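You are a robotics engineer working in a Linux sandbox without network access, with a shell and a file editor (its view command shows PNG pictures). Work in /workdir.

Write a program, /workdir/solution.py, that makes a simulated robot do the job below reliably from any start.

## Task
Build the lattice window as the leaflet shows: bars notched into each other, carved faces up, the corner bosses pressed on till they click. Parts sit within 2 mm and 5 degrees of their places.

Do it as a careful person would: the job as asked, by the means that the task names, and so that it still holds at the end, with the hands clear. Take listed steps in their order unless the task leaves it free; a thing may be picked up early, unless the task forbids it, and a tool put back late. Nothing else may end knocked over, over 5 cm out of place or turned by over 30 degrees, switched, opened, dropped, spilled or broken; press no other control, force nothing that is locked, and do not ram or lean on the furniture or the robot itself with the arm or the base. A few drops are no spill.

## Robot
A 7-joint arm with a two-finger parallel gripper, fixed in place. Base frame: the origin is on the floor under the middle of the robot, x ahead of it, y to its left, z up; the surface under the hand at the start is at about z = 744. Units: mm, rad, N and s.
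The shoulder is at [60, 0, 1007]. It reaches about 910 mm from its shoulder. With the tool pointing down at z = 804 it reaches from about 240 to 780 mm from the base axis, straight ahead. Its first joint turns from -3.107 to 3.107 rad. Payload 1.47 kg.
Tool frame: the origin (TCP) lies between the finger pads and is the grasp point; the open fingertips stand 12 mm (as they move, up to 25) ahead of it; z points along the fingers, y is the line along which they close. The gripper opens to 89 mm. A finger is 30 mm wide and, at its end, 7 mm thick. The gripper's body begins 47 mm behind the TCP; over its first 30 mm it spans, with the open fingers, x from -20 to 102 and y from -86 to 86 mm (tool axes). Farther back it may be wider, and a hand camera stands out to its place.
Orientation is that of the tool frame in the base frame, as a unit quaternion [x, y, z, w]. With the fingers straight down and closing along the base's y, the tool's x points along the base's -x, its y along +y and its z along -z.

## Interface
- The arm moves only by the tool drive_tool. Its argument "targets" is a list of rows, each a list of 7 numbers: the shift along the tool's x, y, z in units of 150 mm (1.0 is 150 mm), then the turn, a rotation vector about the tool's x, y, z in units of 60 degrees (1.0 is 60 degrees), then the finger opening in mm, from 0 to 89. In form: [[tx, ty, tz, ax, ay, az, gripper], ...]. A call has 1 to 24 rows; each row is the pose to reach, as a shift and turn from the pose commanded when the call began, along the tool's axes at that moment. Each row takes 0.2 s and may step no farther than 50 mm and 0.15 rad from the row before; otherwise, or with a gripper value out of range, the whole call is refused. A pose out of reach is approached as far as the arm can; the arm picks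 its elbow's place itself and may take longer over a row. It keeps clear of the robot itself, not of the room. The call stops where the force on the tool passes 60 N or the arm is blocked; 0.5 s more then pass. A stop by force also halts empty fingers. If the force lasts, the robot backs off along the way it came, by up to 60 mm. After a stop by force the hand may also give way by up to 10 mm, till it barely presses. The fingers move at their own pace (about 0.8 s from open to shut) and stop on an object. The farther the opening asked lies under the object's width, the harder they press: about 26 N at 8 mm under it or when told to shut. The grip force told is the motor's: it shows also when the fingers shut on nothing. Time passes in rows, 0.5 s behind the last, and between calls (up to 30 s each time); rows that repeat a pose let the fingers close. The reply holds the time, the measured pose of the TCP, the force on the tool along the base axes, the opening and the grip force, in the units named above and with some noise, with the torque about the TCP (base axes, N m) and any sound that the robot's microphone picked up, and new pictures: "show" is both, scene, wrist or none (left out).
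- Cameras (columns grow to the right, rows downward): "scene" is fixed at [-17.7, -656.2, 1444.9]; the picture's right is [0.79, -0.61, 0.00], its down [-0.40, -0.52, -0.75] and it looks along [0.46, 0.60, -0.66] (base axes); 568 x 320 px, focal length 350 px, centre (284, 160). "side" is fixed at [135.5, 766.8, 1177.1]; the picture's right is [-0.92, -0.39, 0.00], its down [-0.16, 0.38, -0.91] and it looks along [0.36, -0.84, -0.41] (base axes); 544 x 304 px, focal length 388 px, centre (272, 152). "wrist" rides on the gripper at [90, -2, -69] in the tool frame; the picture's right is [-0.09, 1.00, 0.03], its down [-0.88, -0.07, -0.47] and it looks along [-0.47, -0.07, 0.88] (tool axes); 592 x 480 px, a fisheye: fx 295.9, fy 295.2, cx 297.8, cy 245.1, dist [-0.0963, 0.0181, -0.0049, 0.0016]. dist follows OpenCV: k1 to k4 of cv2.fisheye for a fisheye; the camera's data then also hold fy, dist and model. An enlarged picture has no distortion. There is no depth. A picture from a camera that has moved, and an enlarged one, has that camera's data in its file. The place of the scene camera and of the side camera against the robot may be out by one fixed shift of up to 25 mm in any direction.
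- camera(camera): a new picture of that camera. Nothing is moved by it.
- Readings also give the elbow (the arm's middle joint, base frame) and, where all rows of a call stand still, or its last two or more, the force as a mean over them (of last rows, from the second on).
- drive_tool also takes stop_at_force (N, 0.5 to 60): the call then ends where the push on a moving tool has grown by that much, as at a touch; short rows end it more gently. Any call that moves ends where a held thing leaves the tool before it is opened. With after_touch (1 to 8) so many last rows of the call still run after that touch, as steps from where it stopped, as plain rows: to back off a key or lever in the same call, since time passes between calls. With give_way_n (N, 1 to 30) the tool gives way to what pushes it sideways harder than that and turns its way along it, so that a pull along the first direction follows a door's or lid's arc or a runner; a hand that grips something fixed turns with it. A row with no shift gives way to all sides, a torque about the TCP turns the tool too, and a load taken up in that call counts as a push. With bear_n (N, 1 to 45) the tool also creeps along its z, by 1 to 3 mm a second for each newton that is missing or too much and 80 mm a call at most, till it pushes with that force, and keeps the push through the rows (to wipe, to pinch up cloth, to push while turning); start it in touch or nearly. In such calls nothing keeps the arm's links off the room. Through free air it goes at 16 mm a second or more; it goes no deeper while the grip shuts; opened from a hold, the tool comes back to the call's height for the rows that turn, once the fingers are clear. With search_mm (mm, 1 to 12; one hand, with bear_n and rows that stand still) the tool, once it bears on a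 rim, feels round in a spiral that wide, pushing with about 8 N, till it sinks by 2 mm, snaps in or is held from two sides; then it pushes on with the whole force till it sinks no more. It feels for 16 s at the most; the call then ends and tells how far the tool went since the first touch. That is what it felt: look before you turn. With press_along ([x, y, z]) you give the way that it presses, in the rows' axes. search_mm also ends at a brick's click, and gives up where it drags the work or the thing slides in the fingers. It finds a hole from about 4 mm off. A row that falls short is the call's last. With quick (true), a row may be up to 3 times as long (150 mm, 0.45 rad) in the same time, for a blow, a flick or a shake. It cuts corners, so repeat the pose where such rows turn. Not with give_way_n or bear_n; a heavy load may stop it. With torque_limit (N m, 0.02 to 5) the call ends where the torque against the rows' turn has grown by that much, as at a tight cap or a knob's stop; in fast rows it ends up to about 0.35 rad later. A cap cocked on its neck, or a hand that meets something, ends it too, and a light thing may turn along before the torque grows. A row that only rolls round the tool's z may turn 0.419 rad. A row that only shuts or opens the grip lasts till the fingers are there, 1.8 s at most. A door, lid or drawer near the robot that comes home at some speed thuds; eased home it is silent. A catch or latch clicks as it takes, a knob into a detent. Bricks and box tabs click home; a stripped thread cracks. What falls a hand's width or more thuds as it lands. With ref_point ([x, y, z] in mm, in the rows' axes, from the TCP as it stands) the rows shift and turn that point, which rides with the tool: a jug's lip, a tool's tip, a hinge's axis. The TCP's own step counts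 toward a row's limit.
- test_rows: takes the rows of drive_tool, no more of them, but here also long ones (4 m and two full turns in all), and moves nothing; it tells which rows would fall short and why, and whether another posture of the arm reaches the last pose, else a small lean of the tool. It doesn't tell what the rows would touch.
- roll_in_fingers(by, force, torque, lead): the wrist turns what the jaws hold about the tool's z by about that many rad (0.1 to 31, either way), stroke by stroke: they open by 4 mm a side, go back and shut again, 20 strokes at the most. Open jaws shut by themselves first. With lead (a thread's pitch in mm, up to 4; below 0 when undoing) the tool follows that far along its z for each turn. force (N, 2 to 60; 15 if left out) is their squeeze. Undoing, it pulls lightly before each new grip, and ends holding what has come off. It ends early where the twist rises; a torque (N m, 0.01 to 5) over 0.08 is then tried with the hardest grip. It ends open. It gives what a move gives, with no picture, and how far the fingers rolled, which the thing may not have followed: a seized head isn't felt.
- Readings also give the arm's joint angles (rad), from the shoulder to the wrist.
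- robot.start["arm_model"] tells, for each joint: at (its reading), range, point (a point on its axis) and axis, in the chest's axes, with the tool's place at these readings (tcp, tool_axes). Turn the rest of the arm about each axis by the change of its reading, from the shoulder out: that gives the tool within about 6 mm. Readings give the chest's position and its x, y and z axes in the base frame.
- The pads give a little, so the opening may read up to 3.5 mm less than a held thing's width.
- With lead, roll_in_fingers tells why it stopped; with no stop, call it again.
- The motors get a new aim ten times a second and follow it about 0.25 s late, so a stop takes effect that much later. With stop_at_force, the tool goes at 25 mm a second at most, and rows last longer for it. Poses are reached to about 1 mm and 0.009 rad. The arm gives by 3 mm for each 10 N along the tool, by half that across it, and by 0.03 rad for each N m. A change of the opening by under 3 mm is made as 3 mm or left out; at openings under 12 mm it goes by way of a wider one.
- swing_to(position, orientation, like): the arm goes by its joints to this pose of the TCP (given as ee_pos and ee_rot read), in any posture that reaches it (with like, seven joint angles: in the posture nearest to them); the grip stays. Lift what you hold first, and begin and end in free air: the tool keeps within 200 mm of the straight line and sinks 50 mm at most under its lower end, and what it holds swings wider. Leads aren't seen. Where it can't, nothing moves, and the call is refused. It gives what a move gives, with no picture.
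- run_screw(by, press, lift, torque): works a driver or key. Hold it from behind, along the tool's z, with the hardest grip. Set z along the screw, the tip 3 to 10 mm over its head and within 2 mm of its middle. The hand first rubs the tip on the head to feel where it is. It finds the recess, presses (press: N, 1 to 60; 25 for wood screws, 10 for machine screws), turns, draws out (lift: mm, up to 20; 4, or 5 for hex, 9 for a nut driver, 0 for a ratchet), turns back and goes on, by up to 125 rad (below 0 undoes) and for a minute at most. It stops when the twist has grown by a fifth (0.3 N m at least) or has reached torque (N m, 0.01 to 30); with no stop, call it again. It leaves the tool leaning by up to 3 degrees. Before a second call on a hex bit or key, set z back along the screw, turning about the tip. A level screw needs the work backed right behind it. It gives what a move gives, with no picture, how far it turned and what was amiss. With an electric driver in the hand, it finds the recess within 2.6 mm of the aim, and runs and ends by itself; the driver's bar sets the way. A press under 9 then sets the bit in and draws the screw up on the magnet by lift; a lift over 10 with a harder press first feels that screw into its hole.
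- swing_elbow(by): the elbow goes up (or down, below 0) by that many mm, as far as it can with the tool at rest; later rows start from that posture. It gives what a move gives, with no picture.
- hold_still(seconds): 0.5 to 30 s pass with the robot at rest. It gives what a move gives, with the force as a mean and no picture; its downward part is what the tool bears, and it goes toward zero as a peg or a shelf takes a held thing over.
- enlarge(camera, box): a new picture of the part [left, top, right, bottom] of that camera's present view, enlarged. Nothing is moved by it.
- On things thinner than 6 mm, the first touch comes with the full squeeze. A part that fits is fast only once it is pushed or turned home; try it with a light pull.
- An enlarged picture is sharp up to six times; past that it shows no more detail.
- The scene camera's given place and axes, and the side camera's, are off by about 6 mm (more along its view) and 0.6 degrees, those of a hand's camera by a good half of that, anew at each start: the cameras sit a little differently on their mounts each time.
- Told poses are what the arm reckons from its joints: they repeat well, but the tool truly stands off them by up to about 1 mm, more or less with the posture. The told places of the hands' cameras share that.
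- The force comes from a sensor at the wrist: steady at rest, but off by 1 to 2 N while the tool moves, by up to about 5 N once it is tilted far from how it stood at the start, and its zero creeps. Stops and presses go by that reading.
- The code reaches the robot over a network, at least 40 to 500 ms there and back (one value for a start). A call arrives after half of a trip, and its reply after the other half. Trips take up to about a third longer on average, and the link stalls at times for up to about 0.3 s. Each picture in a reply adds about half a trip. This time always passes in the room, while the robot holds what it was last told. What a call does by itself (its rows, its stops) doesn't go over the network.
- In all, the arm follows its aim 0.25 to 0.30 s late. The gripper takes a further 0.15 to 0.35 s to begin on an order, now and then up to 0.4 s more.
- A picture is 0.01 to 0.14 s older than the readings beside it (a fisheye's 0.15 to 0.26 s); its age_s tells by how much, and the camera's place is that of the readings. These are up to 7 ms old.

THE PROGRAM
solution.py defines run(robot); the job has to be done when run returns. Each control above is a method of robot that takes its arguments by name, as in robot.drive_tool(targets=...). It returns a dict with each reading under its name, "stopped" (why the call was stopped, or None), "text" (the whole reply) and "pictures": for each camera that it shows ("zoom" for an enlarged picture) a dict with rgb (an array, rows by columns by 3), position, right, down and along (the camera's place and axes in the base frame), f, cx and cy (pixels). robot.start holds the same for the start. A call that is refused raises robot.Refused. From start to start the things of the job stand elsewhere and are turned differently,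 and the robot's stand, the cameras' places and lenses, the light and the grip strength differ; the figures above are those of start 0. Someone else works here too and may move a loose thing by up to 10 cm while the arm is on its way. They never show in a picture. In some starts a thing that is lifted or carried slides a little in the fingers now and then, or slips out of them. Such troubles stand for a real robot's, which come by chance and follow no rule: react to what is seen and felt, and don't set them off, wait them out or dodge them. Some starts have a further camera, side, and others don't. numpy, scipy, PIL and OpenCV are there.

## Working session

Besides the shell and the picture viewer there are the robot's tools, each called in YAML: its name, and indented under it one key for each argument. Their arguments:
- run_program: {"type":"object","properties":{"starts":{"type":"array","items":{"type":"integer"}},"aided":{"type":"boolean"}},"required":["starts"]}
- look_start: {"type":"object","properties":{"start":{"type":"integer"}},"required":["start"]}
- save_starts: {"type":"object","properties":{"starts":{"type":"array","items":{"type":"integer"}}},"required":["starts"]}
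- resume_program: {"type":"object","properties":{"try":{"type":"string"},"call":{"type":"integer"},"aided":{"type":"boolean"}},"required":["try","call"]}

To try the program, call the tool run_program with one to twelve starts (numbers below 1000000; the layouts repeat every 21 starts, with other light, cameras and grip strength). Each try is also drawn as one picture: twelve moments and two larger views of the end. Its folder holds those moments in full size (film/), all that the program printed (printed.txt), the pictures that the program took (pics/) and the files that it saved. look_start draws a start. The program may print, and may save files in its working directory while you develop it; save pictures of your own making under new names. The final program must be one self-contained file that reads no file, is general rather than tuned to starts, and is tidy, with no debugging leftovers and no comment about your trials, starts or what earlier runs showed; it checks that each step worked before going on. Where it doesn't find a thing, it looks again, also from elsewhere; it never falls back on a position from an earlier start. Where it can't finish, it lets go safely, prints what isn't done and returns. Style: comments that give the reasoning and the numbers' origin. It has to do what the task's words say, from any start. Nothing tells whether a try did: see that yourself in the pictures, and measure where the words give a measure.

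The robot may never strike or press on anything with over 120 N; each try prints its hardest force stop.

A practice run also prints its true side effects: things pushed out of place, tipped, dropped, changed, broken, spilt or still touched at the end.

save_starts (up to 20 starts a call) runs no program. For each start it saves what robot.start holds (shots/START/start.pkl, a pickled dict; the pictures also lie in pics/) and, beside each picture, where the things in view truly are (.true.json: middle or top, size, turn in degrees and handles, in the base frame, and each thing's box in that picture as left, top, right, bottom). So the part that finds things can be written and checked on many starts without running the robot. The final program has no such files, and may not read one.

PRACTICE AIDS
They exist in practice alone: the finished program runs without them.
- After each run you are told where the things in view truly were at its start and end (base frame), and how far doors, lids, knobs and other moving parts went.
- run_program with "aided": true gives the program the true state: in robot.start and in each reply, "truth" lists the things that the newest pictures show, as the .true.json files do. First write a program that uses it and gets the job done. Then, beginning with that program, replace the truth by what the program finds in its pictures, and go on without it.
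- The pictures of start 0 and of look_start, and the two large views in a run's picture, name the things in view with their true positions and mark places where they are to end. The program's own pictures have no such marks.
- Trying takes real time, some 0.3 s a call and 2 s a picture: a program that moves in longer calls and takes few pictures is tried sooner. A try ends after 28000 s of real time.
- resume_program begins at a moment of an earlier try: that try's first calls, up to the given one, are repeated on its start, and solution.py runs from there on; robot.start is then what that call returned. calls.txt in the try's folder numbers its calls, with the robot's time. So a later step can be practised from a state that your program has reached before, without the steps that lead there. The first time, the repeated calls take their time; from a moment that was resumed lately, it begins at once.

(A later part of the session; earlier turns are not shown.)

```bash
        """How far the piece's ends are, at worst, beside and over their places."""
        ends = [(side * piece.shape.size[0] / 2 * (self.kind != BOSS), 0, z)
                for side in (-1, 1) for z in (0, piece.shape.size[2] / 2)]
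        misses = [carry(piece.pose, ends) - carry(pose, ends) for pose in self.poses(frame)]
        return min((np.linalg.norm(miss[:, :2], axis=1).max(), np.abs(miss[:, 2]).max())
                   for miss in misses)


def leaflet_seats():
    """The leaflet's steps 2 to 7, in its order; step 1 is the frame."""
    across, slot, pin = np.pi / 2, FRAME_TOP - SLOT_FLOOR, PIN_TOP - FRAME_TOP
    return ([Seat(DARK, 0, y, SLOT_FLOOR, 0, slot) for y in SLOTS]
            + [Seat(PALE, x, 0, SLOT_FLOOR, across, slot, drop=7.5) for x in SLOTS]
            + [Seat(CREST, 0, CREST_Y, FRAME_TOP, 0, PEG_TOP - FRAME_TOP)]
            + [Seat(SIDE, x, 0, FRAME_TOP, across, pin) for x in (-PIN, PIN)]
            + [Seat(CROSS, 0, y, FRAME_TOP, 0, pin - 6) for y in (-PIN, PIN)]
            + [Seat(BOSS, x, y, MOULDING_TOP, 0, PIN_TOP - MOULDING_TOP)
               for x in (-PIN, PIN) for y in (-PIN, PIN)])


def attitude(shape, pose):
    """How a piece lies.

    Near the bench the hand can turn a piece over only about the line along which
    the fingers close. So a bar on its side is first stood on end and taken anew.
    """
    up = pose[2, :3]
    if up[2] > 0.71:
        return UPRIGHT
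    return ON_END if (abs(up[0]) > 0.71 if shape.is_long else up[2] > -0.71) else ASTRAY


class Grasp:
    """A way to take a piece.

    facing: turns the piece's axes into ones with z up and y the line of closing.
    along, tips: where the middle of the fingertips is, off its middle and over its underside.
    """

    def __init__(self, shape, facing, along, tips, pitch, roll, spare):
        self.facing, self.roll = facing, roll
        lying = shape.resting(facing)
        points = carry(lying, shape.edges[:, :3] * shape.scale)
        _, self.width, height = np.ptp(carry(lying, shape.corners), axis=0)
        self.opening = self.width / np.cos(roll) + 7 * abs(roll) + spare
        lowest = 16 * np.sin(abs(pitch)) + (self.opening / 2 + 8) * np.sin(abs(roll)) + 1.5
        tips = max(tips, lowest, height - 18)
        tool = (shift(along, 0, (height + tips) / 2) @ turn(x=roll) @ shift(z=(tips - height) / 2)
                @ turn(y=pitch) @ shift(z=tip_reach(self.width)) @ FINGERS_DOWN)
        self.held = inverse(tool) @ lying
        # How far the piece's two sides reach into the pads, which are 30 mm wide.
        x, _, z = carry(inverse(tool), points).T
        depth = np.minimum(tip_reach(self.width) - z, 15 - np.abs(x))
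        self.bite = min(depth[side * points[:, 1] > self.width / 2 - 0.15].max()
                        for side in (-1, 1))


class Planner:
    def __init__(self, scene):
        self.scene, self.arm = scene, scene.arm
        self.random = np.random.default_rng(0)
        self.whim = 0.0  # raised after setbacks, so that the same plan isn't tried over and over

    def facings(self, piece):
        """The turns that lay the piece as it lies now, with a width that the fingers span."""
        up = piece.pose[2, :3]
        if piece.kind == BOSS and abs(up[2]) > 0.71:
            return [spin @ turn(x=np.pi * (up[2] < 0)) for spin in ROUND_TURNS]
        turns = sorted(SQUARE_TURNS, key=lambda facing: -facing[2, :3] @ up)[:4]
        return [facing for facing in turns if np.abs(facing[1, :3]) @ piece.shape.size < 70
                and (piece.shape.is_long or abs(facing[1, 2]) < 0.5)]

    def best_grasp(self, piece, tips, pitches, rolls, purpose):
        """The cheapest grasp for which `purpose` gives a cost and an outcome, not None."""
        scene, arm, shape = self.scene, self.arm, piece.shape
        lying = shape.is_long and abs(piece.pose[2, 0]) < 0.71
        alongs = np.arange(-88, 89, 8) * shape.scale if lying else (-10, -5, 0, 5, 10)
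        options = [(abs(along) / 100 + abs(pitch) + 3 * abs(roll) + 0.3 * (spare < 8)
                    + self.whim * self.random.random(), facing, along, pitch, roll, spare)
                   for facing, along, pitch, roll, spare in itertools.product(
                       self.facings(piece), alongs, pitches, rolls, (12, 5))]
        best = np.inf, None, None
        for cost, facing, along, pitch, roll, spare in sorted(options, key=lambda one: one[0]):
            if cost >= best[0]:
                break
            grasp = Grasp(shape, facing, along, tips, pitch, roll, spare)
            tool = piece.pose @ inverse(grasp.held)
            if grasp.bite < 3.5 or not arm.suits(tool):
                continue
            cost += (max(8 - grasp.bite, 0) / 10 + abs(arm.polar(tool)[3]) / 20
                     + scene.surroundings.crowding(tool[None])[0] / 60)
            if cost >= best[0] or not scene.fits(tool, grasp.opening, scene.others()):
                continue
            extra, outcome = purpose(grasp)
            if outcome is not None and cost + extra < best[0] and arm.can_reach(tool):
                best = cost + extra, grasp, outcome
                grasp.text = f"along {along:.0f} pitch {pitch:.2f} roll {roll:.2f} spare {spare} bite {grasp.bite:.1f} cost {best[0]:.2f} twist {arm.polar(tool)[3]:.1f}"  # DBG
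        return best[1:]

    def seating(self, seat, held, width):
        """The cost and the pose of the best way to bring a piece, so held, to its seat."""
        scene, arm, frame = self.scene, self.arm, self.scene.frame
        options = []
        for pose in seat.poses(frame):
            tool = shift(z=seat.drop * frame.shape.scale) @ pose @ inverse(held)
            # The camera should look along the lintel or the sill, not out over the bench.
            outlook = abs(carry(inverse(frame.pose) @ tool, (60, 0, 0))[0])
            options.append((outlook / 150 + abs(arm.polar(tool)[3]) / 20
                            + scene.surroundings.crowding(tool[None])[0] / 60, pose, tool))
        for cost, pose, tool in sorted(options, key=lambda one: one[0]):
            if arm.suits(tool) and scene.fits(tool, width + RELEASE_GAP, [frame, *scene.built]):
                return cost, pose
        return np.inf, None

    def for_seat(self, piece, seat):
        """A square grasp with which the piece can go straight to the seat, or None."""
        if attitude(piece.shape, piece.pose) != UPRIGHT:
            return None
        tips = (2.5 + seat.drop) * piece.shape.scale
        return self.best_grasp(piece, tips, [0], [0],
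                               lambda grasp: self.seating(seat, grasp.held, grasp.width))[0]

    def for_bench(self, piece):
        """A grasp, and the way to lay the piece down, that bring it nearer or turn it over."""
        shape, now = piece.shape, attitude(piece.shape, piece.pose)
        if now == UPRIGHT:
            return self.best_grasp(piece, 2, np.arange(-7, 8) * 0.1, np.arange(-4, 5) * 0.11,
                                   lambda grasp: (0, shape.resting(np.eye(4))))

        def quarter_turn(grasp):
            for side in (-1, 1):
                rest = shape.resting(turn(y=side * np.pi / 2) @ grasp.facing)
                hand = hand_shape(round(grasp.opening), True).corners
                z = carry(rest @ inverse(grasp.held), hand)[:, 2]
                fall = max(-z[hand[:, 2] > 0].min(), 0)  # if the fingertips land first
                if attitude(shape, rest) < now and fall < 8 and z[hand[:, 2] < -40].min() > 6:
                    # To stand a bar up, its length has to be in the camera's sight.
                    return fall / 5 + 2 * (shape.is_long and now == ASTRAY) * (
                        grasp.held[0, 3] < 25), rest
            return np.inf, None

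        return self.best_grasp(piece, 2, np.arange(-8, 9) * np.pi / 16, [0], quarter_turn)

    def free_spot(self, rest, seat):
        """A pose on the bare bench for the load, from which it can be taken on."""
        scene, arm, load = self.scene, self.arm, self.scene.load
        ground, surroundings = Ground(scene.others(), scene.bench_z), scene.surroundings
        places = plan_points(MAP_LOW, MAP_HIGH, 20, scene.bench_z).reshape(-1, 3)
        radius = np.linalg.norm((places - arm.shoulder)[:, :2], axis=1)
        places = places[(radius > 330) & (radius < 660)]
        poses = np.array([turn(z=yaw) @ rest for yaw in np.arange(16) * np.pi / 8])[:, None]
        poses = (poses + np.array([shift(*place) - np.eye(4) for place in places])).reshape(-1, 4, 4)
        tools, skin = poses @ inverse(load.pose), load.shape.skin[::5]
        points = np.einsum("nij,kj->nki", poses[:, :3, :3], skin) + poses[:, None, :3, 3]
        turning = Rotation.from_matrix(tools[:, :3, :3] @ arm.pose[:3, :3].T).magnitude()
        spacing = np.minimum(ground.spacing(points), surroundings.room(points) - 15).min(1)
        spacing = np.minimum(spacing, surroundings.from_edge(points).min(1) - 30)
        cost = (np.maximum(45 - spacing, 0) ** 2 / 150 + surroundings.crowding(tools) / 20
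                + np.linalg.norm((tools - arm.pose)[:, :2, 3], axis=1) / 200 + turning / 2)
        fallback = None
        for _ in range(60):
            best = cost.argmin()
            pose, tool = poses[best], tools[best]
            cost[(np.abs(tools - tool) < (0.01, 0.01, 0.01, 50)).all((1, 2))] = np.inf
            if (arm.suits(tool) and scene.fits(shift(z=8) @ tool, arm.opening + 16, scene.others())
                    and arm.can_reach(tool)):
                piece = Piece(load.kind, load.shape, pose)
                if (self.for_seat(piece, seat) if attitude(load.shape, pose) == UPRIGHT
                        else self.for_bench(piece)[0]):
                    return pose
                fallback = pose if fallback is None else fallback
        if fallback is None:
            raise Setback("there is no free spot on the bench")
        return fallback
E
cat > src/70_build.py <<'E'


# ----------------------------------------------------------------------------
# Building
# ----------------------------------------------------------------------------

MAX_MOVES = 14  # for one seat: fetching, turning over and fresh tries, all told
SEATED = 1.6  # mm; the task allows 2, and the pictures measure to some 0.4


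class Builder:
    def __init__(self, robot):
        self.arm = Arm(robot)
        self.scene = Scene(self.arm)
        self.planner = Planner(self.scene)
        self.seats = leaflet_seats()
        self.width = 0.0  # of the load, between the pads
        self.last_seen = None  # where the piece being worked on was last known to be

    def open_seats(self):
        return [seat for seat in self.seats if seat.piece is None]

    def build(self):
        scene = self.scene
        scene.find_frame()
        scene.touch_bench()
        scene.survey()
        print("missing", scene.missing(), len(scene.loose))  # DBG
        while self.open_seats():
            self.fill([seat for seat in self.open_seats()
                       if seat.kind == self.open_seats()[0].kind])

    def fill(self, seats):
        """Fills one of these seats, which all belong to the same step of the leaflet."""
        self.planner.whim = 0.0
        for _ in range(MAX_MOVES):
            piece = self.choose(seats[0].kind)
            seat = min(seats, key=lambda seat: seat.miss(piece, self.scene.frame))
            try:
                self.advance(piece, seat)
            except Setback as setback:
                print(f"{piece.kind}: {setback}")
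                self.planner.whim += 0.1
                self.recover(seat)
            if seat.piece:
                return
        raise Setback(f"a {seats[0].kind} wouldn't go in")

    def choose(self, kind):
        """The next piece: one that lies on top of something, else the nearest to the frame."""
        scene = self.scene
        places = [self.arm.from_polar(radius, bearing, 0, 0, 0, 0)[:3, 3]
                  for radius, bearing in SURVEY]
        if self.last_seen is not None:
            places.sort(key=lambda place: np.linalg.norm((place - self.last_seen)[:2]))
        for twist, place in itertools.product((0.1, -1.5), places):
            pieces = [piece for piece in scene.loose if piece.kind == kind]
            if pieces:
                return min(pieces, key=lambda piece: np.linalg.norm(
                    piece.middle - scene.frame.middle) - 30 * piece.middle[2])
            scene.search(place, twist)
        raise Setback(f"no {kind} is to be found on the bench")

    def advance(self, piece, seat):
        """Takes the piece once: to its seat if it can go there, else to a better lie."""
        scene, planner = self.scene, self.planner
        self.last_seen = piece.middle
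        if seat.miss(piece, scene.frame)[0] < SEATED and self.finish(piece, seat):
            return
        grasp, rest = planner.for_seat(piece, seat), None
        if grasp is None:
            grasp, rest = planner.for_bench(piece)
        if grasp is None:
            raise Setback("the fingers can't get at it")
        print("PICK", piece.kind, piece.middle, "att", attitude(piece.shape, piece.pose), "seat" if rest is None else "bench", grasp.text, "t", self.arm.reply["t"])  # DBG
        self.pick(piece, grasp)
        if rest is not None:
            self.put_down(rest, seat)
        elif not self.finish(self.insert(seat), seat):
            raise Setback("it doesn't sit in its place")

    def recover(self, seat):
        """Frees the hand, then looks afresh at the frame and round where the trouble was."""
        scene, arm = self.scene, self.arm
        if self.still_holds():
            up = (arm.pose @ scene.load.pose)[2, :3]
            facing = max(SQUARE_TURNS, key=lambda facing: facing[2, :3] @ up)
            try:
                self.put_down(scene.load.shape.resting(facing), seat)
            except Setback as setback:
                print(f"setting it down: {setback}")
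        self.let_go()
        scene.refind_frame()
        for twist in (0.9, -1.3, 2.2):
            scene.search(self.last_seen, twist)
            if seat.kind not in scene.missing():
                break

    def still_holds(self):
        """Checks the load by the opening, since fingers that lose it shut farther."""
        if self.scene.load:
            self.arm.rest()
            self.last_seen = carry(self.arm.pose, self.scene.load.middle)
            if self.arm.opening < self.width - 5:
                self.scene.load = None
        return self.scene.load is not None

    def let_go(self):
        """Lowers any load straight down until it rests, opens the fingers and lifts them clear."""
        arm = self.arm
        with contextlib.suppress(Setback):
            if self.still_holds():
                arm.feel(at_height(arm.aim, self.scene.bench_z + 15), 3, pace=3)
        self.scene.load = None
        arm.set_grip(max(arm.grip, arm.opening + RELEASE_GAP))
        arm.move(arm.aim @ shift(z=-50))

    def pick(self, piece, grasp):
        arm, scene = self.arm, self.scene
        arm.grip = grasp.opening
        scene.go(scene.vantage(piece.middle, piece.pose @ inverse(grasp.held),
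                               150 + 0.5 * piece.shape.size[0]))
        if not scene.confirm(piece):
            raise Setback("it is no longer where it lay")
        tool = piece.pose @ inverse(grasp.held)
        scene.go(tool @ shift(z=-35))
        if arm.feel(tool, 5, pace=4) and offset(arm.pose, tool)[2] > 2:
            raise Setback("the fingers met something on the way down")
        arm.set_grip(grasp.width - 10)  # the firmest grip comes at 8 mm under the width
        print("  grip", arm.opening, round(grasp.width, 1), arm.force, offset(tool, arm.pose) * MM)  # DBG
        if not -3.6 < arm.opening - grasp.width < 2 + 15 * abs(grasp.roll):
            arm.set_grip(grasp.opening)
            raise Setback(f"the fingers didn't close on its width of {grasp.width:.0f} mm")
        # The pads square the piece up and bring it to their middle.
        held = inverse(arm.pose) @ piece.pose
        across = held[:3, :3] @ grasp.facing[1, :3]
        held = turn_about((0, 0, tip_reach(grasp.width) - 4), np.cross(across, (0, -1, 0))) @ held
        scene.loose.remove(piece)
        scene.load, self.width = Piece(piece.kind, piece.shape, held), grasp.width
        scene.load.pose = shift(y=-scene.load.middle[1]) @ held

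    def check_load(self):
        """Measures how the load sits in the fingers. Returns how far (mm) it has slid."""
        if not self.still_holds():
            raise Setback("it has slipped out of the fingers")
        arm, load = self.arm, self.scene.load
        shape, before = load.shape, load.corners
        shown = np.vstack([load.skin[load.skin[:, 0] > -30], (0, 0, 25)])
        view = arm.view(carry(arm.pose, around(shown, 12)))
        # Between the pads it can only shift in their plane and swing about their line.
        across = np.abs(load.pose[1, :3]) > 0.9
        if shape.is_long:
            freedom = np.r_[np.where(across, 0.05, 2), np.where(across, 0.05, 0.001)]
        else:
            freedom = np.r_[np.abs(load.pose[:3, :3]).T @ (1.5, 0.1, 0.05), 0.005, 0.005, 0.005]
        pose, score = fit(shape, view.tool @ load.pose, [view], freedom, 1.5)
        if score < 0.8:
            swing = (0.3, 0.015) if shape.is_long else (0.3, 0.1)
            slides = steps_grid((12, 1.2), None, (8, 1), None, swing, None)
            steps = np.array([offset(load.pose, shift(*slide[:3])
                                     @ turn_about((0, 0, 18), slide[3:]) @ load.pose)
                              for slide in slides])
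            slid, better = best_fit(shape, view.tool @ load.pose, [view], steps, 1.2,
                                    np.r_[np.where(across, 0.3, 2), np.where(across, 0.05, 0.02)])
            if better > score + 0.1:
                pose, score = slid, better
        print("  load", offset(load.pose, inverse(view.tool) @ pose) * MM, round(score, 2))  # DBG
        if score < 0.7: debug_picture(view, [Piece("", shape, pose)])  # DBG
        if score < 0.45:
            raise Setback("it doesn't sit in the fingers as it should")
        load.pose = inverse(view.tool) @ pose
        return np.linalg.norm(load.corners - before, axis=1).max()

    def release(self, gap):
        """Opens the fingers and draws them off. Returns the piece, loose again."""
        arm, scene = self.arm, self.scene
        piece, scene.load = scene.load, None
        piece.pose = arm.pose @ piece.pose
        scene.loose.append(piece)
        self.last_seen = piece.middle
        arm.set_grip(self.width + gap)
        arm.move(arm.aim @ shift(z=-35), pace=10)
        return piece

    def put_down(self, rest, seat):
        arm, scene = self.arm, self.scene
        arm.move(shift(z=25) @ arm.aim)
        pose = self.planner.free_spot(rest, seat)
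        scene.go(shift(z=22) @ pose @ inverse(scene.load.pose))
        self.check_load()
        tool = pose @ inverse(scene.load.pose)
        arm.move(shift(z=14) @ tool)
        arm.feel(shift(z=-5) @ tool, 3)
        print("  put", pose[:3, 3], offset(tool, arm.pose) * MM, arm.joints)  # DBG
        self.release(16).pose = pose

    def insert(self, seat):
        """Brings the load into its seat and lets go. Returns the piece."""
        arm, scene, load = self.arm, self.scene, self.scene.load
        depth, drop = seat.depth * load.shape.scale, seat.drop * load.shape.scale

        def goal():
            pose = self.planner.seating(seat, load.pose, self.width)[1]
            if pose is None or load.pose[2, 2] > -np.cos(0.12):
                raise Setback("as it sits in the fingers, the hand has no room at the seat")
            return pose @ inverse(load.pose)

        scene.go(shift(z=depth + 12) @ goal())
        for _ in range(3):
            # One camera can't tell just where a small piece has slid to: it is taken anew.
            if self.check_load() > 2 and not load.shape.is_long:
                raise Setback("it has slid in the fingers")
            view = arm.view(carry(arm.pose, [(-15, -80, 40), (-15, 80, 40), (120, 0, 40)]))
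            if not scene.track_frame([view]):
                debug_picture(view, [scene.frame] + scene.built)  # DBG
                raise Setback("the frame is no longer where it lay")
            tool = goal()
            ends = carry(load.pose, [(side * load.shape.size[0] / 2, 0, 0) for side in (-1, 1)])
            arm.home_in(shift(z=depth + 2) @ tool, ends, 0.3)
            left = self.lower(tool[2, 3], drop + 1.5)
            if left < depth - 4:
                self.check_load()  # an end that is caught makes it swing in the fingers
                piece = Piece(load.kind, load.shape, arm.pose @ load.pose)
                if seat.miss(piece, scene.frame)[1] < depth - 3:
                    return self.release(RELEASE_GAP)
            arm.move(at_height(arm.aim, tool[2, 3] + depth + 12), pace=5)
        raise Setback("it catches on the way into its seat")

    def lower(self, floor, enough):
        """Feels down toward the height `floor`. Returns how far short of it the tool stays.

        Where the load catches, it is rubbed round with some 3 N (1 mm of the arm's
        give), in circles as wide as the seat's play and the aim's error together.
        """
        arm, clicks = self.arm, self.arm.clicks
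        for force, radius in ((3, 0.7), (5, 1.2), (6, 1.7), (8, 0)):
            arm.feel(at_height(arm.aim, floor - 2), force)
            left = arm.pose[2, 3] - floor
            print("   left", round(left, 1), arm.force)  # DBG
            if left < enough or arm.clicks > clicks or not radius:
                return left
            middle = at_height(arm.aim, arm.pose[2, 3] - 1.2)
            arm.drive([shift(radius * np.cos(angle), radius * np.sin(angle)) @ middle
                       for angle in np.linspace(0, 3 * np.pi, 16)] + [middle])

    def finish(self, piece, seat):
        """Checks a piece that lies in its seat and presses it home. Returns whether it sits."""
        arm, scene = self.arm, self.scene
        beside, over = self.inspect(piece, seat)
        if piece.kind == BOSS and beside < 2 * SEATED and over < seat.depth:
            # Every boss clicks once, be it while it is put on or under this press.
            clicks = 1 + sum(other.kind == BOSS for other in scene.built)
            self.press(piece, seat, 0, lambda push: push > (12 if arm.clicks >= clicks else 52))
            beside, over = self.inspect(piece, seat)
            if arm.clicks < clicks:
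                return False
        elif beside < SEATED <= over < seat.depth - 2:
            for along in (0, -0.37, 0.37) if piece.shape.is_long else (0,):
                self.press(piece, seat, along, lambda push: push > 8)
            beside, over = self.inspect(piece, seat)
        if max(beside, over) < SEATED:
            scene.loose.remove(piece)
            scene.built.append(piece)
            seat.piece = piece
        return seat.piece is piece

    def over_seat(self, piece, seat, along=0.0):
        """The tool pose with shut fingertips on the seated piece's top, or None."""
        length, _, height = piece.shape.size
        held = inverse(shift(z=height + tip_reach(0)) @ FINGERS_DOWN)
        pose = self.planner.seating(seat, shift(z=20) @ held, 0)[1]
        if pose is None:
            raise Setback("the hand can't get over the seat")
        return shift(*seat.poses(self.scene.frame)[0][:3, 0] * along * length) @ pose @ inverse(held)

    def inspect(self, piece, seat):
        """Measures from two sides how far the piece is beside and over its seat."""
        arm, scene, shape = self.arm, self.scene, piece.shape
        tool, views, wide = self.over_seat(piece, seat), [], []
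        piece.pose = min(seat.poses(scene.frame),
                         key=lambda pose: np.linalg.norm(offset(pose, piece.pose)[3:]))
        for back, up in ((5, 45), (75, 75)):
            scene.go(tool @ shift(-back, 0, -up))
            wide.append(arm.view(around(piece.middle, 115)))
            views.append(wide[-1] if shape.is_long else arm.view(around(piece.corners, 15)))
        if not scene.track_frame(wide[::-1]):
            raise Setback("the frame is no longer where it lay")
        slope = (0.12, 0.008) if shape.is_long else None
        steps = steps_grid((3, 1), (3, 1), (10, 0.8), None, slope, None) + (0, 0, 8.8, 0, 0, 0)
        freedom = (2, 2, 3, 0.01, 0.03 if shape.is_long else 0.01, 0.02)
        blockers = scene.blockers(piece)
        piece.pose, piece.score = max(
            fit(shape, piece.pose, views, freedom, 1.5, blockers),
            best_fit(shape, piece.pose, views, steps, 0.9, freedom, blockers),
            key=lambda result: result[1])
        print("  inspect", np.array(seat.miss(piece, scene.frame)), offset(seat.poses(scene.frame)[0], piece.pose)[:3], round(piece.score, 2))  # DBG
        if piece.score < 0.7 or max(seat.miss(piece, scene.frame)) > 1.3: [debug_picture(v, [piece, scene.frame] + scene.built) for v in views]  # DBG
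        if piece.score < 0.45:
            scene.loose.remove(piece)
            raise Setback("it isn't to be seen at its seat")
        return seat.miss(piece, scene.frame)

    def press(self, piece, seat, along, enough):
        """Presses on the piece with shut fingers, harder and harder until `enough`(N) holds."""
        arm, scene = self.arm, self.scene
        top = self.over_seat(piece, seat, along)
        scene.go(shift(z=30) @ top)
        arm.set_grip(0)
        idle = arm.force
        arm.move(shift(z=seat.depth + 3) @ top)
        arm.feel(shift(z=-4) @ top, 3)
        touch, spot = arm.aim, arm.pose[:2, 3]
        print("   touch", round(arm.pose[2, 3] - top[2, 3], 2))  # DBG
        for _ in range(20):
            push = arm.force - idle
            if enough(push[2]) or arm.pose[2, 3] < top[2, 3] - 5:
                break
            # The arm bends sideways under the load, which would drag the frame along.
            aside = 0.7 * (spot - arm.pose[:2, 3]) + 0.12 * push[:2]
            arm.drive([shift(*aside, -1.6) @ arm.aim])
        print("   pressed", round(arm.pose[2, 3] - top[2, 3], 2), arm.force - idle, arm.pose[:2, 3] - spot)  # DBG
        arm.drive(arm.line(arm.aim, touch, 5) + arm.line(touch, shift(z=30) @ top, 10))


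def run(robot):
    builder = Builder(robot)
    try:
        builder.build()
    except (Setback, robot.Refused) as trouble:
        print(f"Stopped: {trouble}")
    with contextlib.suppress(Setback, robot.Refused):
        builder.let_go()
    left = collections.Counter(seat.kind for seat in builder.open_seats())
    if left:
        print("Not in place:", ", ".join(f"{count} x {kind}" for kind, count in left.items()))
    else:
        print("The lattice window is built.")
E
sed -i 's/^import functools/import collections\nimport contextlib\nimport functools/' src/10_geom.py
cat > dev/tail1.py <<'E'
_run=run
import time as _time
def run(robot):
    t=_time.process_time()
    _run(robot)
    print('cpu',round(_time.process_time()-t)); print(' '*1500)
E
./build.sh dev/tail_dbg.py dev/tail1.py; python3 -m pyflakes solution.py 2>&1 | head; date
```

```text
python3.13: No module named pyflakes
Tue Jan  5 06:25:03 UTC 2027
```

run_program:
  starts: [0]

```text
start 0: the program crashed; ended at 90 s after 37 calls; force stops 0; side effects: none; picture: runs/012_start0/film.png
truly, at the start (base frame, mm): dark lattice bar middle [369.0, 274.0, 752.0], turned -107.0 degrees; pale lattice bar middle [432.0, 257.0, 752.0], turned 87.0 degrees; dark lattice bar middle [556.0, 108.0, 752.0], turned 8.0 degrees; pale lattice bar middle [507.0, 264.0, 752.0], turned -88.0 degrees; dark lattice bar middle [551.0, 304.0, 752.0], turned 88.0 degrees; pale lattice bar middle [474.0, 234.0, 752.0], turned -86.0 degrees; dark lattice bar middle [745.0, 235.0, 752.0], turned -43.0 degrees; pale lattice bar middle [661.0, 228.0, 752.0], turned -73.0 degrees; side moulding middle [331.0, -368.0, 750.0], turned 84.0 degrees; cross moulding middle [388.0, -378.0, 750.0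], turned -103.0 degrees; side moulding middle [464.0, -333.0, 750.0], turned -101.0 degrees; cross moulding middle [504.0, -371.0, 750.0], turned -99.0 degrees; peacock crest middle [566.0, -452.0, 751.0], turned -179.0 degrees; corner boss middle [524.0, -507.0, 752.0], turned 175.0 degrees; corner boss middle [687.0, -31.0, 752.0], turned 81.0 degrees; corner boss middle [612.0, -311.0, 752.0], turned -23.0 degrees
truly, at the end (base frame, mm): dark lattice bar middle [369.0, 274.0, 752.0], turned -107.0 degrees; pale lattice bar middle [432.0, 257.0, 752.0], turned 87.0 degrees; dark lattice bar middle [556.0, 108.0, 752.0], turned 8.0 degrees; pale lattice bar middle [507.0, 264.0, 752.0], turned -88.0 degrees; dark lattice bar middle [551.0, 304.0, 752.0], turned 88.0 degrees; pale lattice bar middle [474.0, 234.0, 752.0], turned -86.0 degrees; dark lattice bar middle [745.0, 235.0, 752.0], turned -43.0 degrees; pale lattice bar middle [661.0, 228.0, 752.0], turned -73.0 degrees; side moulding middle [331.0, -368.0, 750.0], turned 84.0 degrees; cross moulding middle [388.0, -378.0, 750.0], turned -103.0 degrees; side moulding middle [464.0, -333.0, 750.0], turned -101.0 degrees; cross moulding middle [504.0, -371.0, 750.0], turned -99.0 degrees; peacock crest middle [566.0, -452.0, 751.0], turned -179.0 degrees; corner boss middle [524.0, -507.0, 752.0], turned 175.0 degrees; corner boss middle [687.0, -31.0, 752.0], turned 81.0 degrees; corner boss middle [612.0, -311.0, 752.0], turned -23.0 degrees
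frame [468.15 -64.   739.99] 0.7897597731923796
  cal [-1.34  1.36 -0.53] 0.85
  cal [ 1.61 -1.42  0.61] 0.91
  cal [5.45 1.8  0.67] 0.93
  cal [ 4.52 -1.47  1.66] 0.91
  cal [-1.33 -0.21  1.69] 0.85
  cal [ 0.55  4.47 -0.25] 0.89
  cal [3.23 5.42 1.39] 0.9
  cal [-1.19  4.75  1.83] 0.91
calibrated [469.94 -65.9  744.13] -1.63 0.9841 [ 3.13 -1.59 -1.34 -2.25 -1.42 -3.35] [0.07 0.03 0.08]
touch 0.08 [-0.2  0.1  0.2]
Traceback (most recent call last):
  File "solution.py", line 1956, in run
    _run(robot)
    ~~~~^^^^^^^
  File "solution.py", line 1932, in run
    builder.build()
    ~~~~~~~~~~~~~^^
  File "solution.py", line 1631, in build
    scene.survey()
    ~~~~~~~~~~~~^^
  File "solution.py", line 1289, in survey
    self.spot_upright(views[-1], masks[-1])
    ~~~~~~~~~~~~~~~~~^^^^^^^^^^^^^^^^^^^^^^
  File "solution.py", line 1306, in spot_upright
    for match, x, y, yaw in plan_matches(field, points, cell, shape, np.eye(4),
                            ~~~~~~~~~~~~^^^^^^^^^^^^^^^^^^^^^^^^^^^^^^^^^^^^^^^
  File "solution.py", line 622, in plan_matches
    radius = np.linalg.norm(places, axis=1).max()
ValueError: zero-size array to reduction operation maximum which has no identity
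```

```bash
cd /workdir && wc -l src/*.py dev/*.py && cat build.sh && cat src/10_geom.py src/20_parts.py
```

```text
   210 src/10_geom.py
   113 src/20_parts.py
   186 src/30_vision.py
   134 src/35_search.py
   213 src/40_arm.py
   120 src/50_bench.py
    98 src/55_room.py
   326 src/60_scene.py
   204 src/65_plan.py
   337 src/70_build.py
    46 dev/ba.py
    74 dev/dims.py
    53 dev/dims0.py
    49 dev/lib0.py
     7 dev/mont.py
    25 dev/off.py
  1941 dev/sol.py
    13 dev/t1.py
    15 dev/t2.py
    11 dev/t3.py
    15 dev/t4.py
    12 dev/t5.py
     7 dev/t6.py
     6 dev/tail1.py
    19 dev/tail2.py
    10 dev/tail_dbg.py
    15 dev/tail_survey.py
    29 dev/util.py
  4288 total
#!/bin/sh
cd /workdir; cat src/[0-9]*.py "$@" > solution.py; cat src/[0-9]*.py > dev/sol.py; python3 -m py_compile solution.py; rm -rf __pycache__
import collections
import contextlib
import functools
import itertools

import cv2
import numpy as np
from scipy import ndimage
from scipy.spatial.transform import Rotation


# ----------------------------------------------------------------------------
# Poses (4 x 4 matrices, mm)
# ----------------------------------------------------------------------------

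def shift(x=0.0, y=0.0, z=0.0):
    pose = np.eye(4)
    pose[:3, 3] = x, y, z
    return pose


def turn(x=0.0, y=0.0, z=0.0):
    pose = np.eye(4)
    pose[:3, :3] = cv2.Rodrigues(np.array([x, y, z], float))[0]
    return pose


def inverse(pose):
    back = np.eye(4)
    back[:3, :3] = pose[:3, :3].T
    back[:3, 3] = -pose[:3, 3] @ pose[:3, :3]
    return back


def carry(pose, points):
    return np.asarray(points, float) @ pose[:3, :3].T + pose[:3, 3]


def turn_about(point, vector):
    return shift(*point) @ turn(*vector) @ shift(*-np.asarray(point))


def rotvec(pose):
    return Rotation.from_matrix(pose[:3, :3]).as_rotvec()


def yaw_of(pose):
    return np.arctan2(pose[1, 0], pose[0, 0])


def wrap(angle, period=2 * np.pi):
    return (angle + period / 2) % period - period / 2


def unit(vectors):
    return vectors / (np.linalg.norm(vectors, axis=-1, keepdims=True) + 1e-12)


def nudged(pose, step):
    """The pose shifted and turned by six numbers along its own axes."""
    return pose @ shift(*step[:3]) @ turn(*step[3:6])


def offset(pose, other):
    """The six numbers that nudge the first pose into the other."""
    between = inverse(pose) @ other
    return np.r_[between[:3, 3], rotvec(between)]


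# ----------------------------------------------------------------------------
# Shapes: convex solids with their edges, and what is painted on them
# ----------------------------------------------------------------------------

EDGE_STEP = 2.0  # mm between the points at which an edge is looked for
BEVEL = 0.15  # corners are eased, so they show this far (mm) inside the sharp outline


def edge_points(a, b, face, other_face, kind, bright=(0, 0, 0), width=np.inf):
    """Rows of point, direction, both face normals, brighter side, length, kind and width."""
    length = np.linalg.norm(b - a)
    count = max(1, int(length / EDGE_STEP + 0.37))
    return [np.r_[a + (b - a) * (k + 0.5) / count, (b - a) / length, face, other_face,
                  bright, length / count, kind, width] for k in range(count)]


CREASE, ROUNDED, PAINT = 0, 1, 2


class Solid:
    """A convex body, given as a stack of (outline, height), outlines anticlockwise."""

    def __init__(self, layers, kind=CREASE):
        self.rings = np.array([[(x, y, z) for x, y in outline] for outline, z in layers], float)
        self.kind = kind
        along = np.roll(self.rings, -1, 1) - self.rings
        self.sides = unit(np.cross(along[:-1], np.diff(self.rings, axis=0)))
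        self.normals = np.vstack([self.sides.reshape(-1, 3), [0, 0, -1], [0, 0, 1]])
        self.corners = self.rings.reshape(-1, 3)
        self.limits = (self.corners @ self.normals.T).max(0)
        self.middle = self.corners.mean(0)
        self.radius = np.linalg.norm(self.corners - self.middle, axis=1).max()

    def edges(self):
        layers, count = self.rings.shape[:2]
        rows = []
        for i, k in itertools.product(range(layers), range(count)):
            below = self.sides[i - 1, k] if i else (0, 0, -1)
            above = self.sides[i, k] if i < layers - 1 else (0, 0, 1)
            here = self.rings[i, k]
            rows += edge_points(here, self.rings[i, (k + 1) % count], below, above, self.kind)
            if i < layers - 1:
                rows += edge_points(here, self.rings[i + 1, k], self.sides[i, k - 1], above,
                                    self.kind)
        return np.array(rows)

    def gap(self, points):
        """About how far each point lies outside (below 0: inside)."""
        return (points @ self.normals.T - self.limits).max(-1)

    def hides(self, points, rays):
        """Which of the rays, from the points to the eye, pass through the body."""
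        hidden = np.zeros(len(points), bool)
        to_middle = self.middle - points
        near = (to_middle ** 2).sum(1) - (to_middle * rays).sum(1) ** 2 < self.radius ** 2
        if near.any():
            rate = rays[near] @ self.normals.T + 1e-9
            meet = (self.limits - 0.02 - points[near] @ self.normals.T) / rate
            enter = np.where(rate < 0, meet, 0).max(1)
            hidden[near] = np.maximum(enter, 0) < np.where(rate > 0, meet, np.inf).min(1)
        return hidden


class Shape:
    """A rigid thing. Its origin is in the middle of its underside, x runs along it."""

    def __init__(self, solids, paint=(), scale=1.0):
        self.solids, self.scale = solids, scale
        rows = list(paint)
        for solid in solids:
            edges = solid.edges()
            for other in solids:  # a seam between two solids is no edge
                if other is not solid:
                    edges = edges[other.gap(edges[:, :3]) > 0.05]
            rows += list(edges)
        self.edges = np.array(rows)

    @property
    def corners(self):
        return np.vstack([solid.corners for solid in self.solids]) * self.scale

    @property
    def size(self):
        return np.ptp(self.corners, axis=0)

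    @property
    def skin(self):
        """Points all over its edges, some 6 mm apart."""
        return self.edges[self.edges[:, 16] != PAINT][::3, :3] * self.scale

    @property
    def is_long(self):
        return self.size[0] > 3 * self.size[1]

    def resting(self, rotation):
        """Its pose when it lies, so turned, on the middle of the plane z = 0."""
        corners = carry(rotation, self.corners)
        low, high = corners.min(0), corners.max(0)
        return shift(*-(low + high)[:2] / 2, -low[2]) @ rotation

    def gap(self, pose, points):
        local = carry(inverse(pose), points) / self.scale
        return np.min([solid.gap(local) for solid in self.solids], 0) * self.scale

    def hides(self, pose, points, eye):
        local = carry(inverse(pose), points)
        rays = unit(carry(inverse(pose), eye) - local)
        return np.any([solid.hides(local / self.scale, rays) for solid in self.solids], 0)


def rectangle(x0, x1, y0, y1):
    (x0, x1), (y0, y1) = sorted((x0, x1)), sorted((y0, y1))
    return [(x0, y0), (x1, y0), (x1, y1), (x0, y1)]


def oval(x, y, a, b, count=12):
    """A polygon whose sides touch the ellipse at their middles."""
    angles = (np.arange(count) + 0.5) * 2 * np.pi / count
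    grow = 1 / np.cos(np.pi / count)
    return list(zip(x + a * grow * np.cos(angles), y + b * grow * np.sin(angles)))


def prism(outline, z0, z1):
    return Solid([(outline, z0), (outline, z1)])


def block(x0, x1, y0, y1, z0, z1):
    return prism(rectangle(x0, x1, y0, y1), z0, z1)


def turned(x, y, profile, count):
    return Solid([(oval(x, y, r, r, count), z) for r, z in profile], ROUNDED)


def patch(outline, z, tone, facing=1):
    """A painted patch on a level face; tone 1 is lighter than the face, -1 darker, 0 either."""
    ring = np.array([(x, y, z) for x, y in outline], float)
    rows, face, width = [], (0, 0, facing), np.ptp(outline, axis=0).min()
    for a, b in zip(ring, np.roll(ring, -1, 0)):
        rows += edge_points(a, b, face, face, PAINT, tone * unit(np.cross((0, 0, 1), b - a)), width)
    return rows


# ----------------------------------------------------------------------------
# The kit. Sizes are in mm, measured in rectified close-ups, for a kit whose
# mouldings are 200 long. The kit at hand is this one times a common scale,
# which is measured on its frame.
# ----------------------------------------------------------------------------

DARK, PALE, SIDE, CROSS = "dark bar", "pale bar", "side moulding", "cross moulding"
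CREST, BOSS, FRAME = "crest", "boss", "frame"
SLOTS = (-48, -16, 16, 48)  # middles of the frame's slots and of the bars' notches
SLOT_FLOOR, FRAME_TOP, MOULDING_TOP = 8, 24, 36
PIN, PIN_TOP = 88, 44  # the corner pins stand at (+-PIN, +-PIN)
PEG_X, PEG_Y, PEG_TOP = 16, 120, 34  # the crest's two pegs on the lintel
CREST_Y = 131  # the crest's middle when it sits on them
PAINT_RISE = 0.3  # the carving shows this far over its face


def carving(half_length, count, half_width, line, y, z, tone):
    """A carved band: two lines, and between them rings and diamonds by turns from both ends."""
    pitch, z, rows = 2 * half_length / count, z + PAINT_RISE, []
    for side in (-1, 1):
        middle = y + side * half_width
        rows += patch(rectangle(-half_length, half_length, middle - line / 2, middle + line / 2),
                      z, tone)
        for k in range(count // 2):
            x, a, b = side * (half_length - (k + 0.5) * pitch), 0.42 * pitch, 0.7 * half_width
            diamond = [(x + a, y), (x, y + b), (x - a, y), (x, y - b)]
            rows += patch(diamond if k % 2 else oval(x, y, 0.7 * a, 0.85 * b), z, tone)
    return rows


def hole(x, y, z, facing):
    return patch(oval(x, y, 3.8, 3.8), z, -1, facing)


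def teeth(half_length):
    """The stretches between the four notches, which are 11 wide."""
    ends = [-half_length] + [x + side for x in SLOTS for side in (-5.5, 5.5)] + [half_length]
    return list(zip(ends[::2], ends[1::2]))


def frame_shape():
    """x runs along the lintel, y from the sill to the lintel."""
    inner, slot_end, outer, top = 75, 87.7, 104, FRAME_TOP
    solids = [prism([(-127.7, outer), (127.7, outer), (139.8, 137.9), (-139.8, 137.9)], 0, top),
              prism([(116, -outer), (-116, -outer), (-127.7, -123.9), (127.7, -123.9)], 0, top)]
    for s in (-1, 1):
        solids += [block(s * slot_end, s * outer, -slot_end, slot_end, 0, top),
                   block(-outer, outer, s * slot_end, s * outer, 0, top),
                   block(s * inner, s * slot_end, -inner, inner, 0, SLOT_FLOOR),
                   block(-slot_end, slot_end, s * inner, s * slot_end, 0, SLOT_FLOOR),
                   turned(s * PEG_X, PEG_Y, [(2.95, top), (2.95, PEG_TOP - 1), (2, PEG_TOP)], 16)]
        solids += [block(s * inner, s * slot_end, a, b, SLOT_FLOOR, top) for a, b in teeth(inner)]
        solids += [block(a, b, s * inner, s * slot_end, SLOT_FLOOR, top)
                   for a, b in teeth(slot_end)]
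        solids += [turned(s * PIN, y, [(2.95, top), (2.95, PIN_TOP - 2.4), (1.8, PIN_TOP)], 16)
                   for y in (-PIN, PIN)]
    return Shape(solids, carving(125, 16, 6.38, 1.5, 121, top, 1)
                 + carving(113, 14, 6.38, 1.5, -114, top, 1))


def crest_shape():
    """The tip points along y. The peacock has a body and a fan of eleven eyes."""
    half, z = [(28, -24), (28, -2.1), (22.1, 10.9)], 14 + PAINT_RISE
    paint = patch(oval(0, -12.6, 4.5, 7.65), z, 0)
    paint += hole(-PEG_X, PEG_Y - CREST_Y, 0, -1) + hole(PEG_X, PEG_Y - CREST_Y, 0, -1)
    for angle in np.linspace(-1.42, 1.42, 11):
        paint += patch(oval(19.05 * np.sin(angle), 22.6 * np.cos(angle) - 11.46, 2.1, 2.1, 8), z, 0)
    return Shape([prism(half + [(0, 24)] + [(-x, y) for x, y in half[::-1]], 0, 14)], paint)


def kit_shapes():
    def pin_holes(bottom, top):
        return [row for x in (-PIN, PIN) for row in hole(x, 0, bottom, -1) + hole(x, 0, top, 1)]

    return {
        FRAME: frame_shape(),
        DARK: Shape([block(-87, 87, -5, 5, 0, 8)]
                    + [block(a, b, -5, 5, 8, 16) for a, b in teeth(87)]),
        PALE: Shape([block(-87, 87, -5, 5, 8, 16)]
                    + [block(a, b, -5, 5, 0, 8) for a, b in teeth(87)],
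                    carving(84, 20, 3.39, 0.9, 0, 16, -1)),
        SIDE: Shape([block(-100, 100, -12, 12, 0, 6), block(-75.5, 75.5, -12, 12, 6, 12)],
                    carving(73, 8, 7.66, 1.45, 0, 12, 1) + pin_holes(0, 6)),
        CROSS: Shape([block(-100, 100, -12, 12, 6, 12), block(-75.5, 75.5, -12, 12, 0, 6)],
                     carving(73, 8, 7.66, 1.45, 0, 12, -1) + pin_holes(6, 12)),
        CREST: crest_shape(),
        BOSS: Shape([turned(0, 0, [(10.93, 0), (10.93, 9), (7.9, 13.1), (3.5, 15)], 32)],
                    hole(0, 0, 0, -1) + patch(oval(0, 0, 10.8, 10.8, 32), 0, 0, -1)),
    }


def tip_reach(opening):
    """How far the fingertips stand ahead of the TCP.

    They swing on links; this arc was fitted to touches of the bench at seven openings.
    """
    return np.sqrt(53 ** 2 - ((opening - 19) / 2) ** 2) - 27.9


@functools.lru_cache(maxsize=None)
def hand_shape(opening, whole=False):
    """Boxes round the gripper, in the tool frame; the whole hand has the wrist and camera too."""
    tip, half = tip_reach(opening), opening / 2
    solids = [block(-40, 40, -60, 60, -60, -47)]
    for s in (-1, 1):
        solids += [block(-16, 16, s * (half - 0.5), s * (half + 8), tip - 15, tip + 0.5),
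                   block(-17, 17, s * (half - 0.5), s * (half + 15), tip - 45, tip - 15),
                   block(-20, 20, s * (half - 0.5), s * (half + 35), -47, tip - 45)]
    if whole:
        solids += [block(-45, 45, -50, 50, -250, -75), block(70, 108, -25, 25, -100, -58)]
    return Shape(solids)
```

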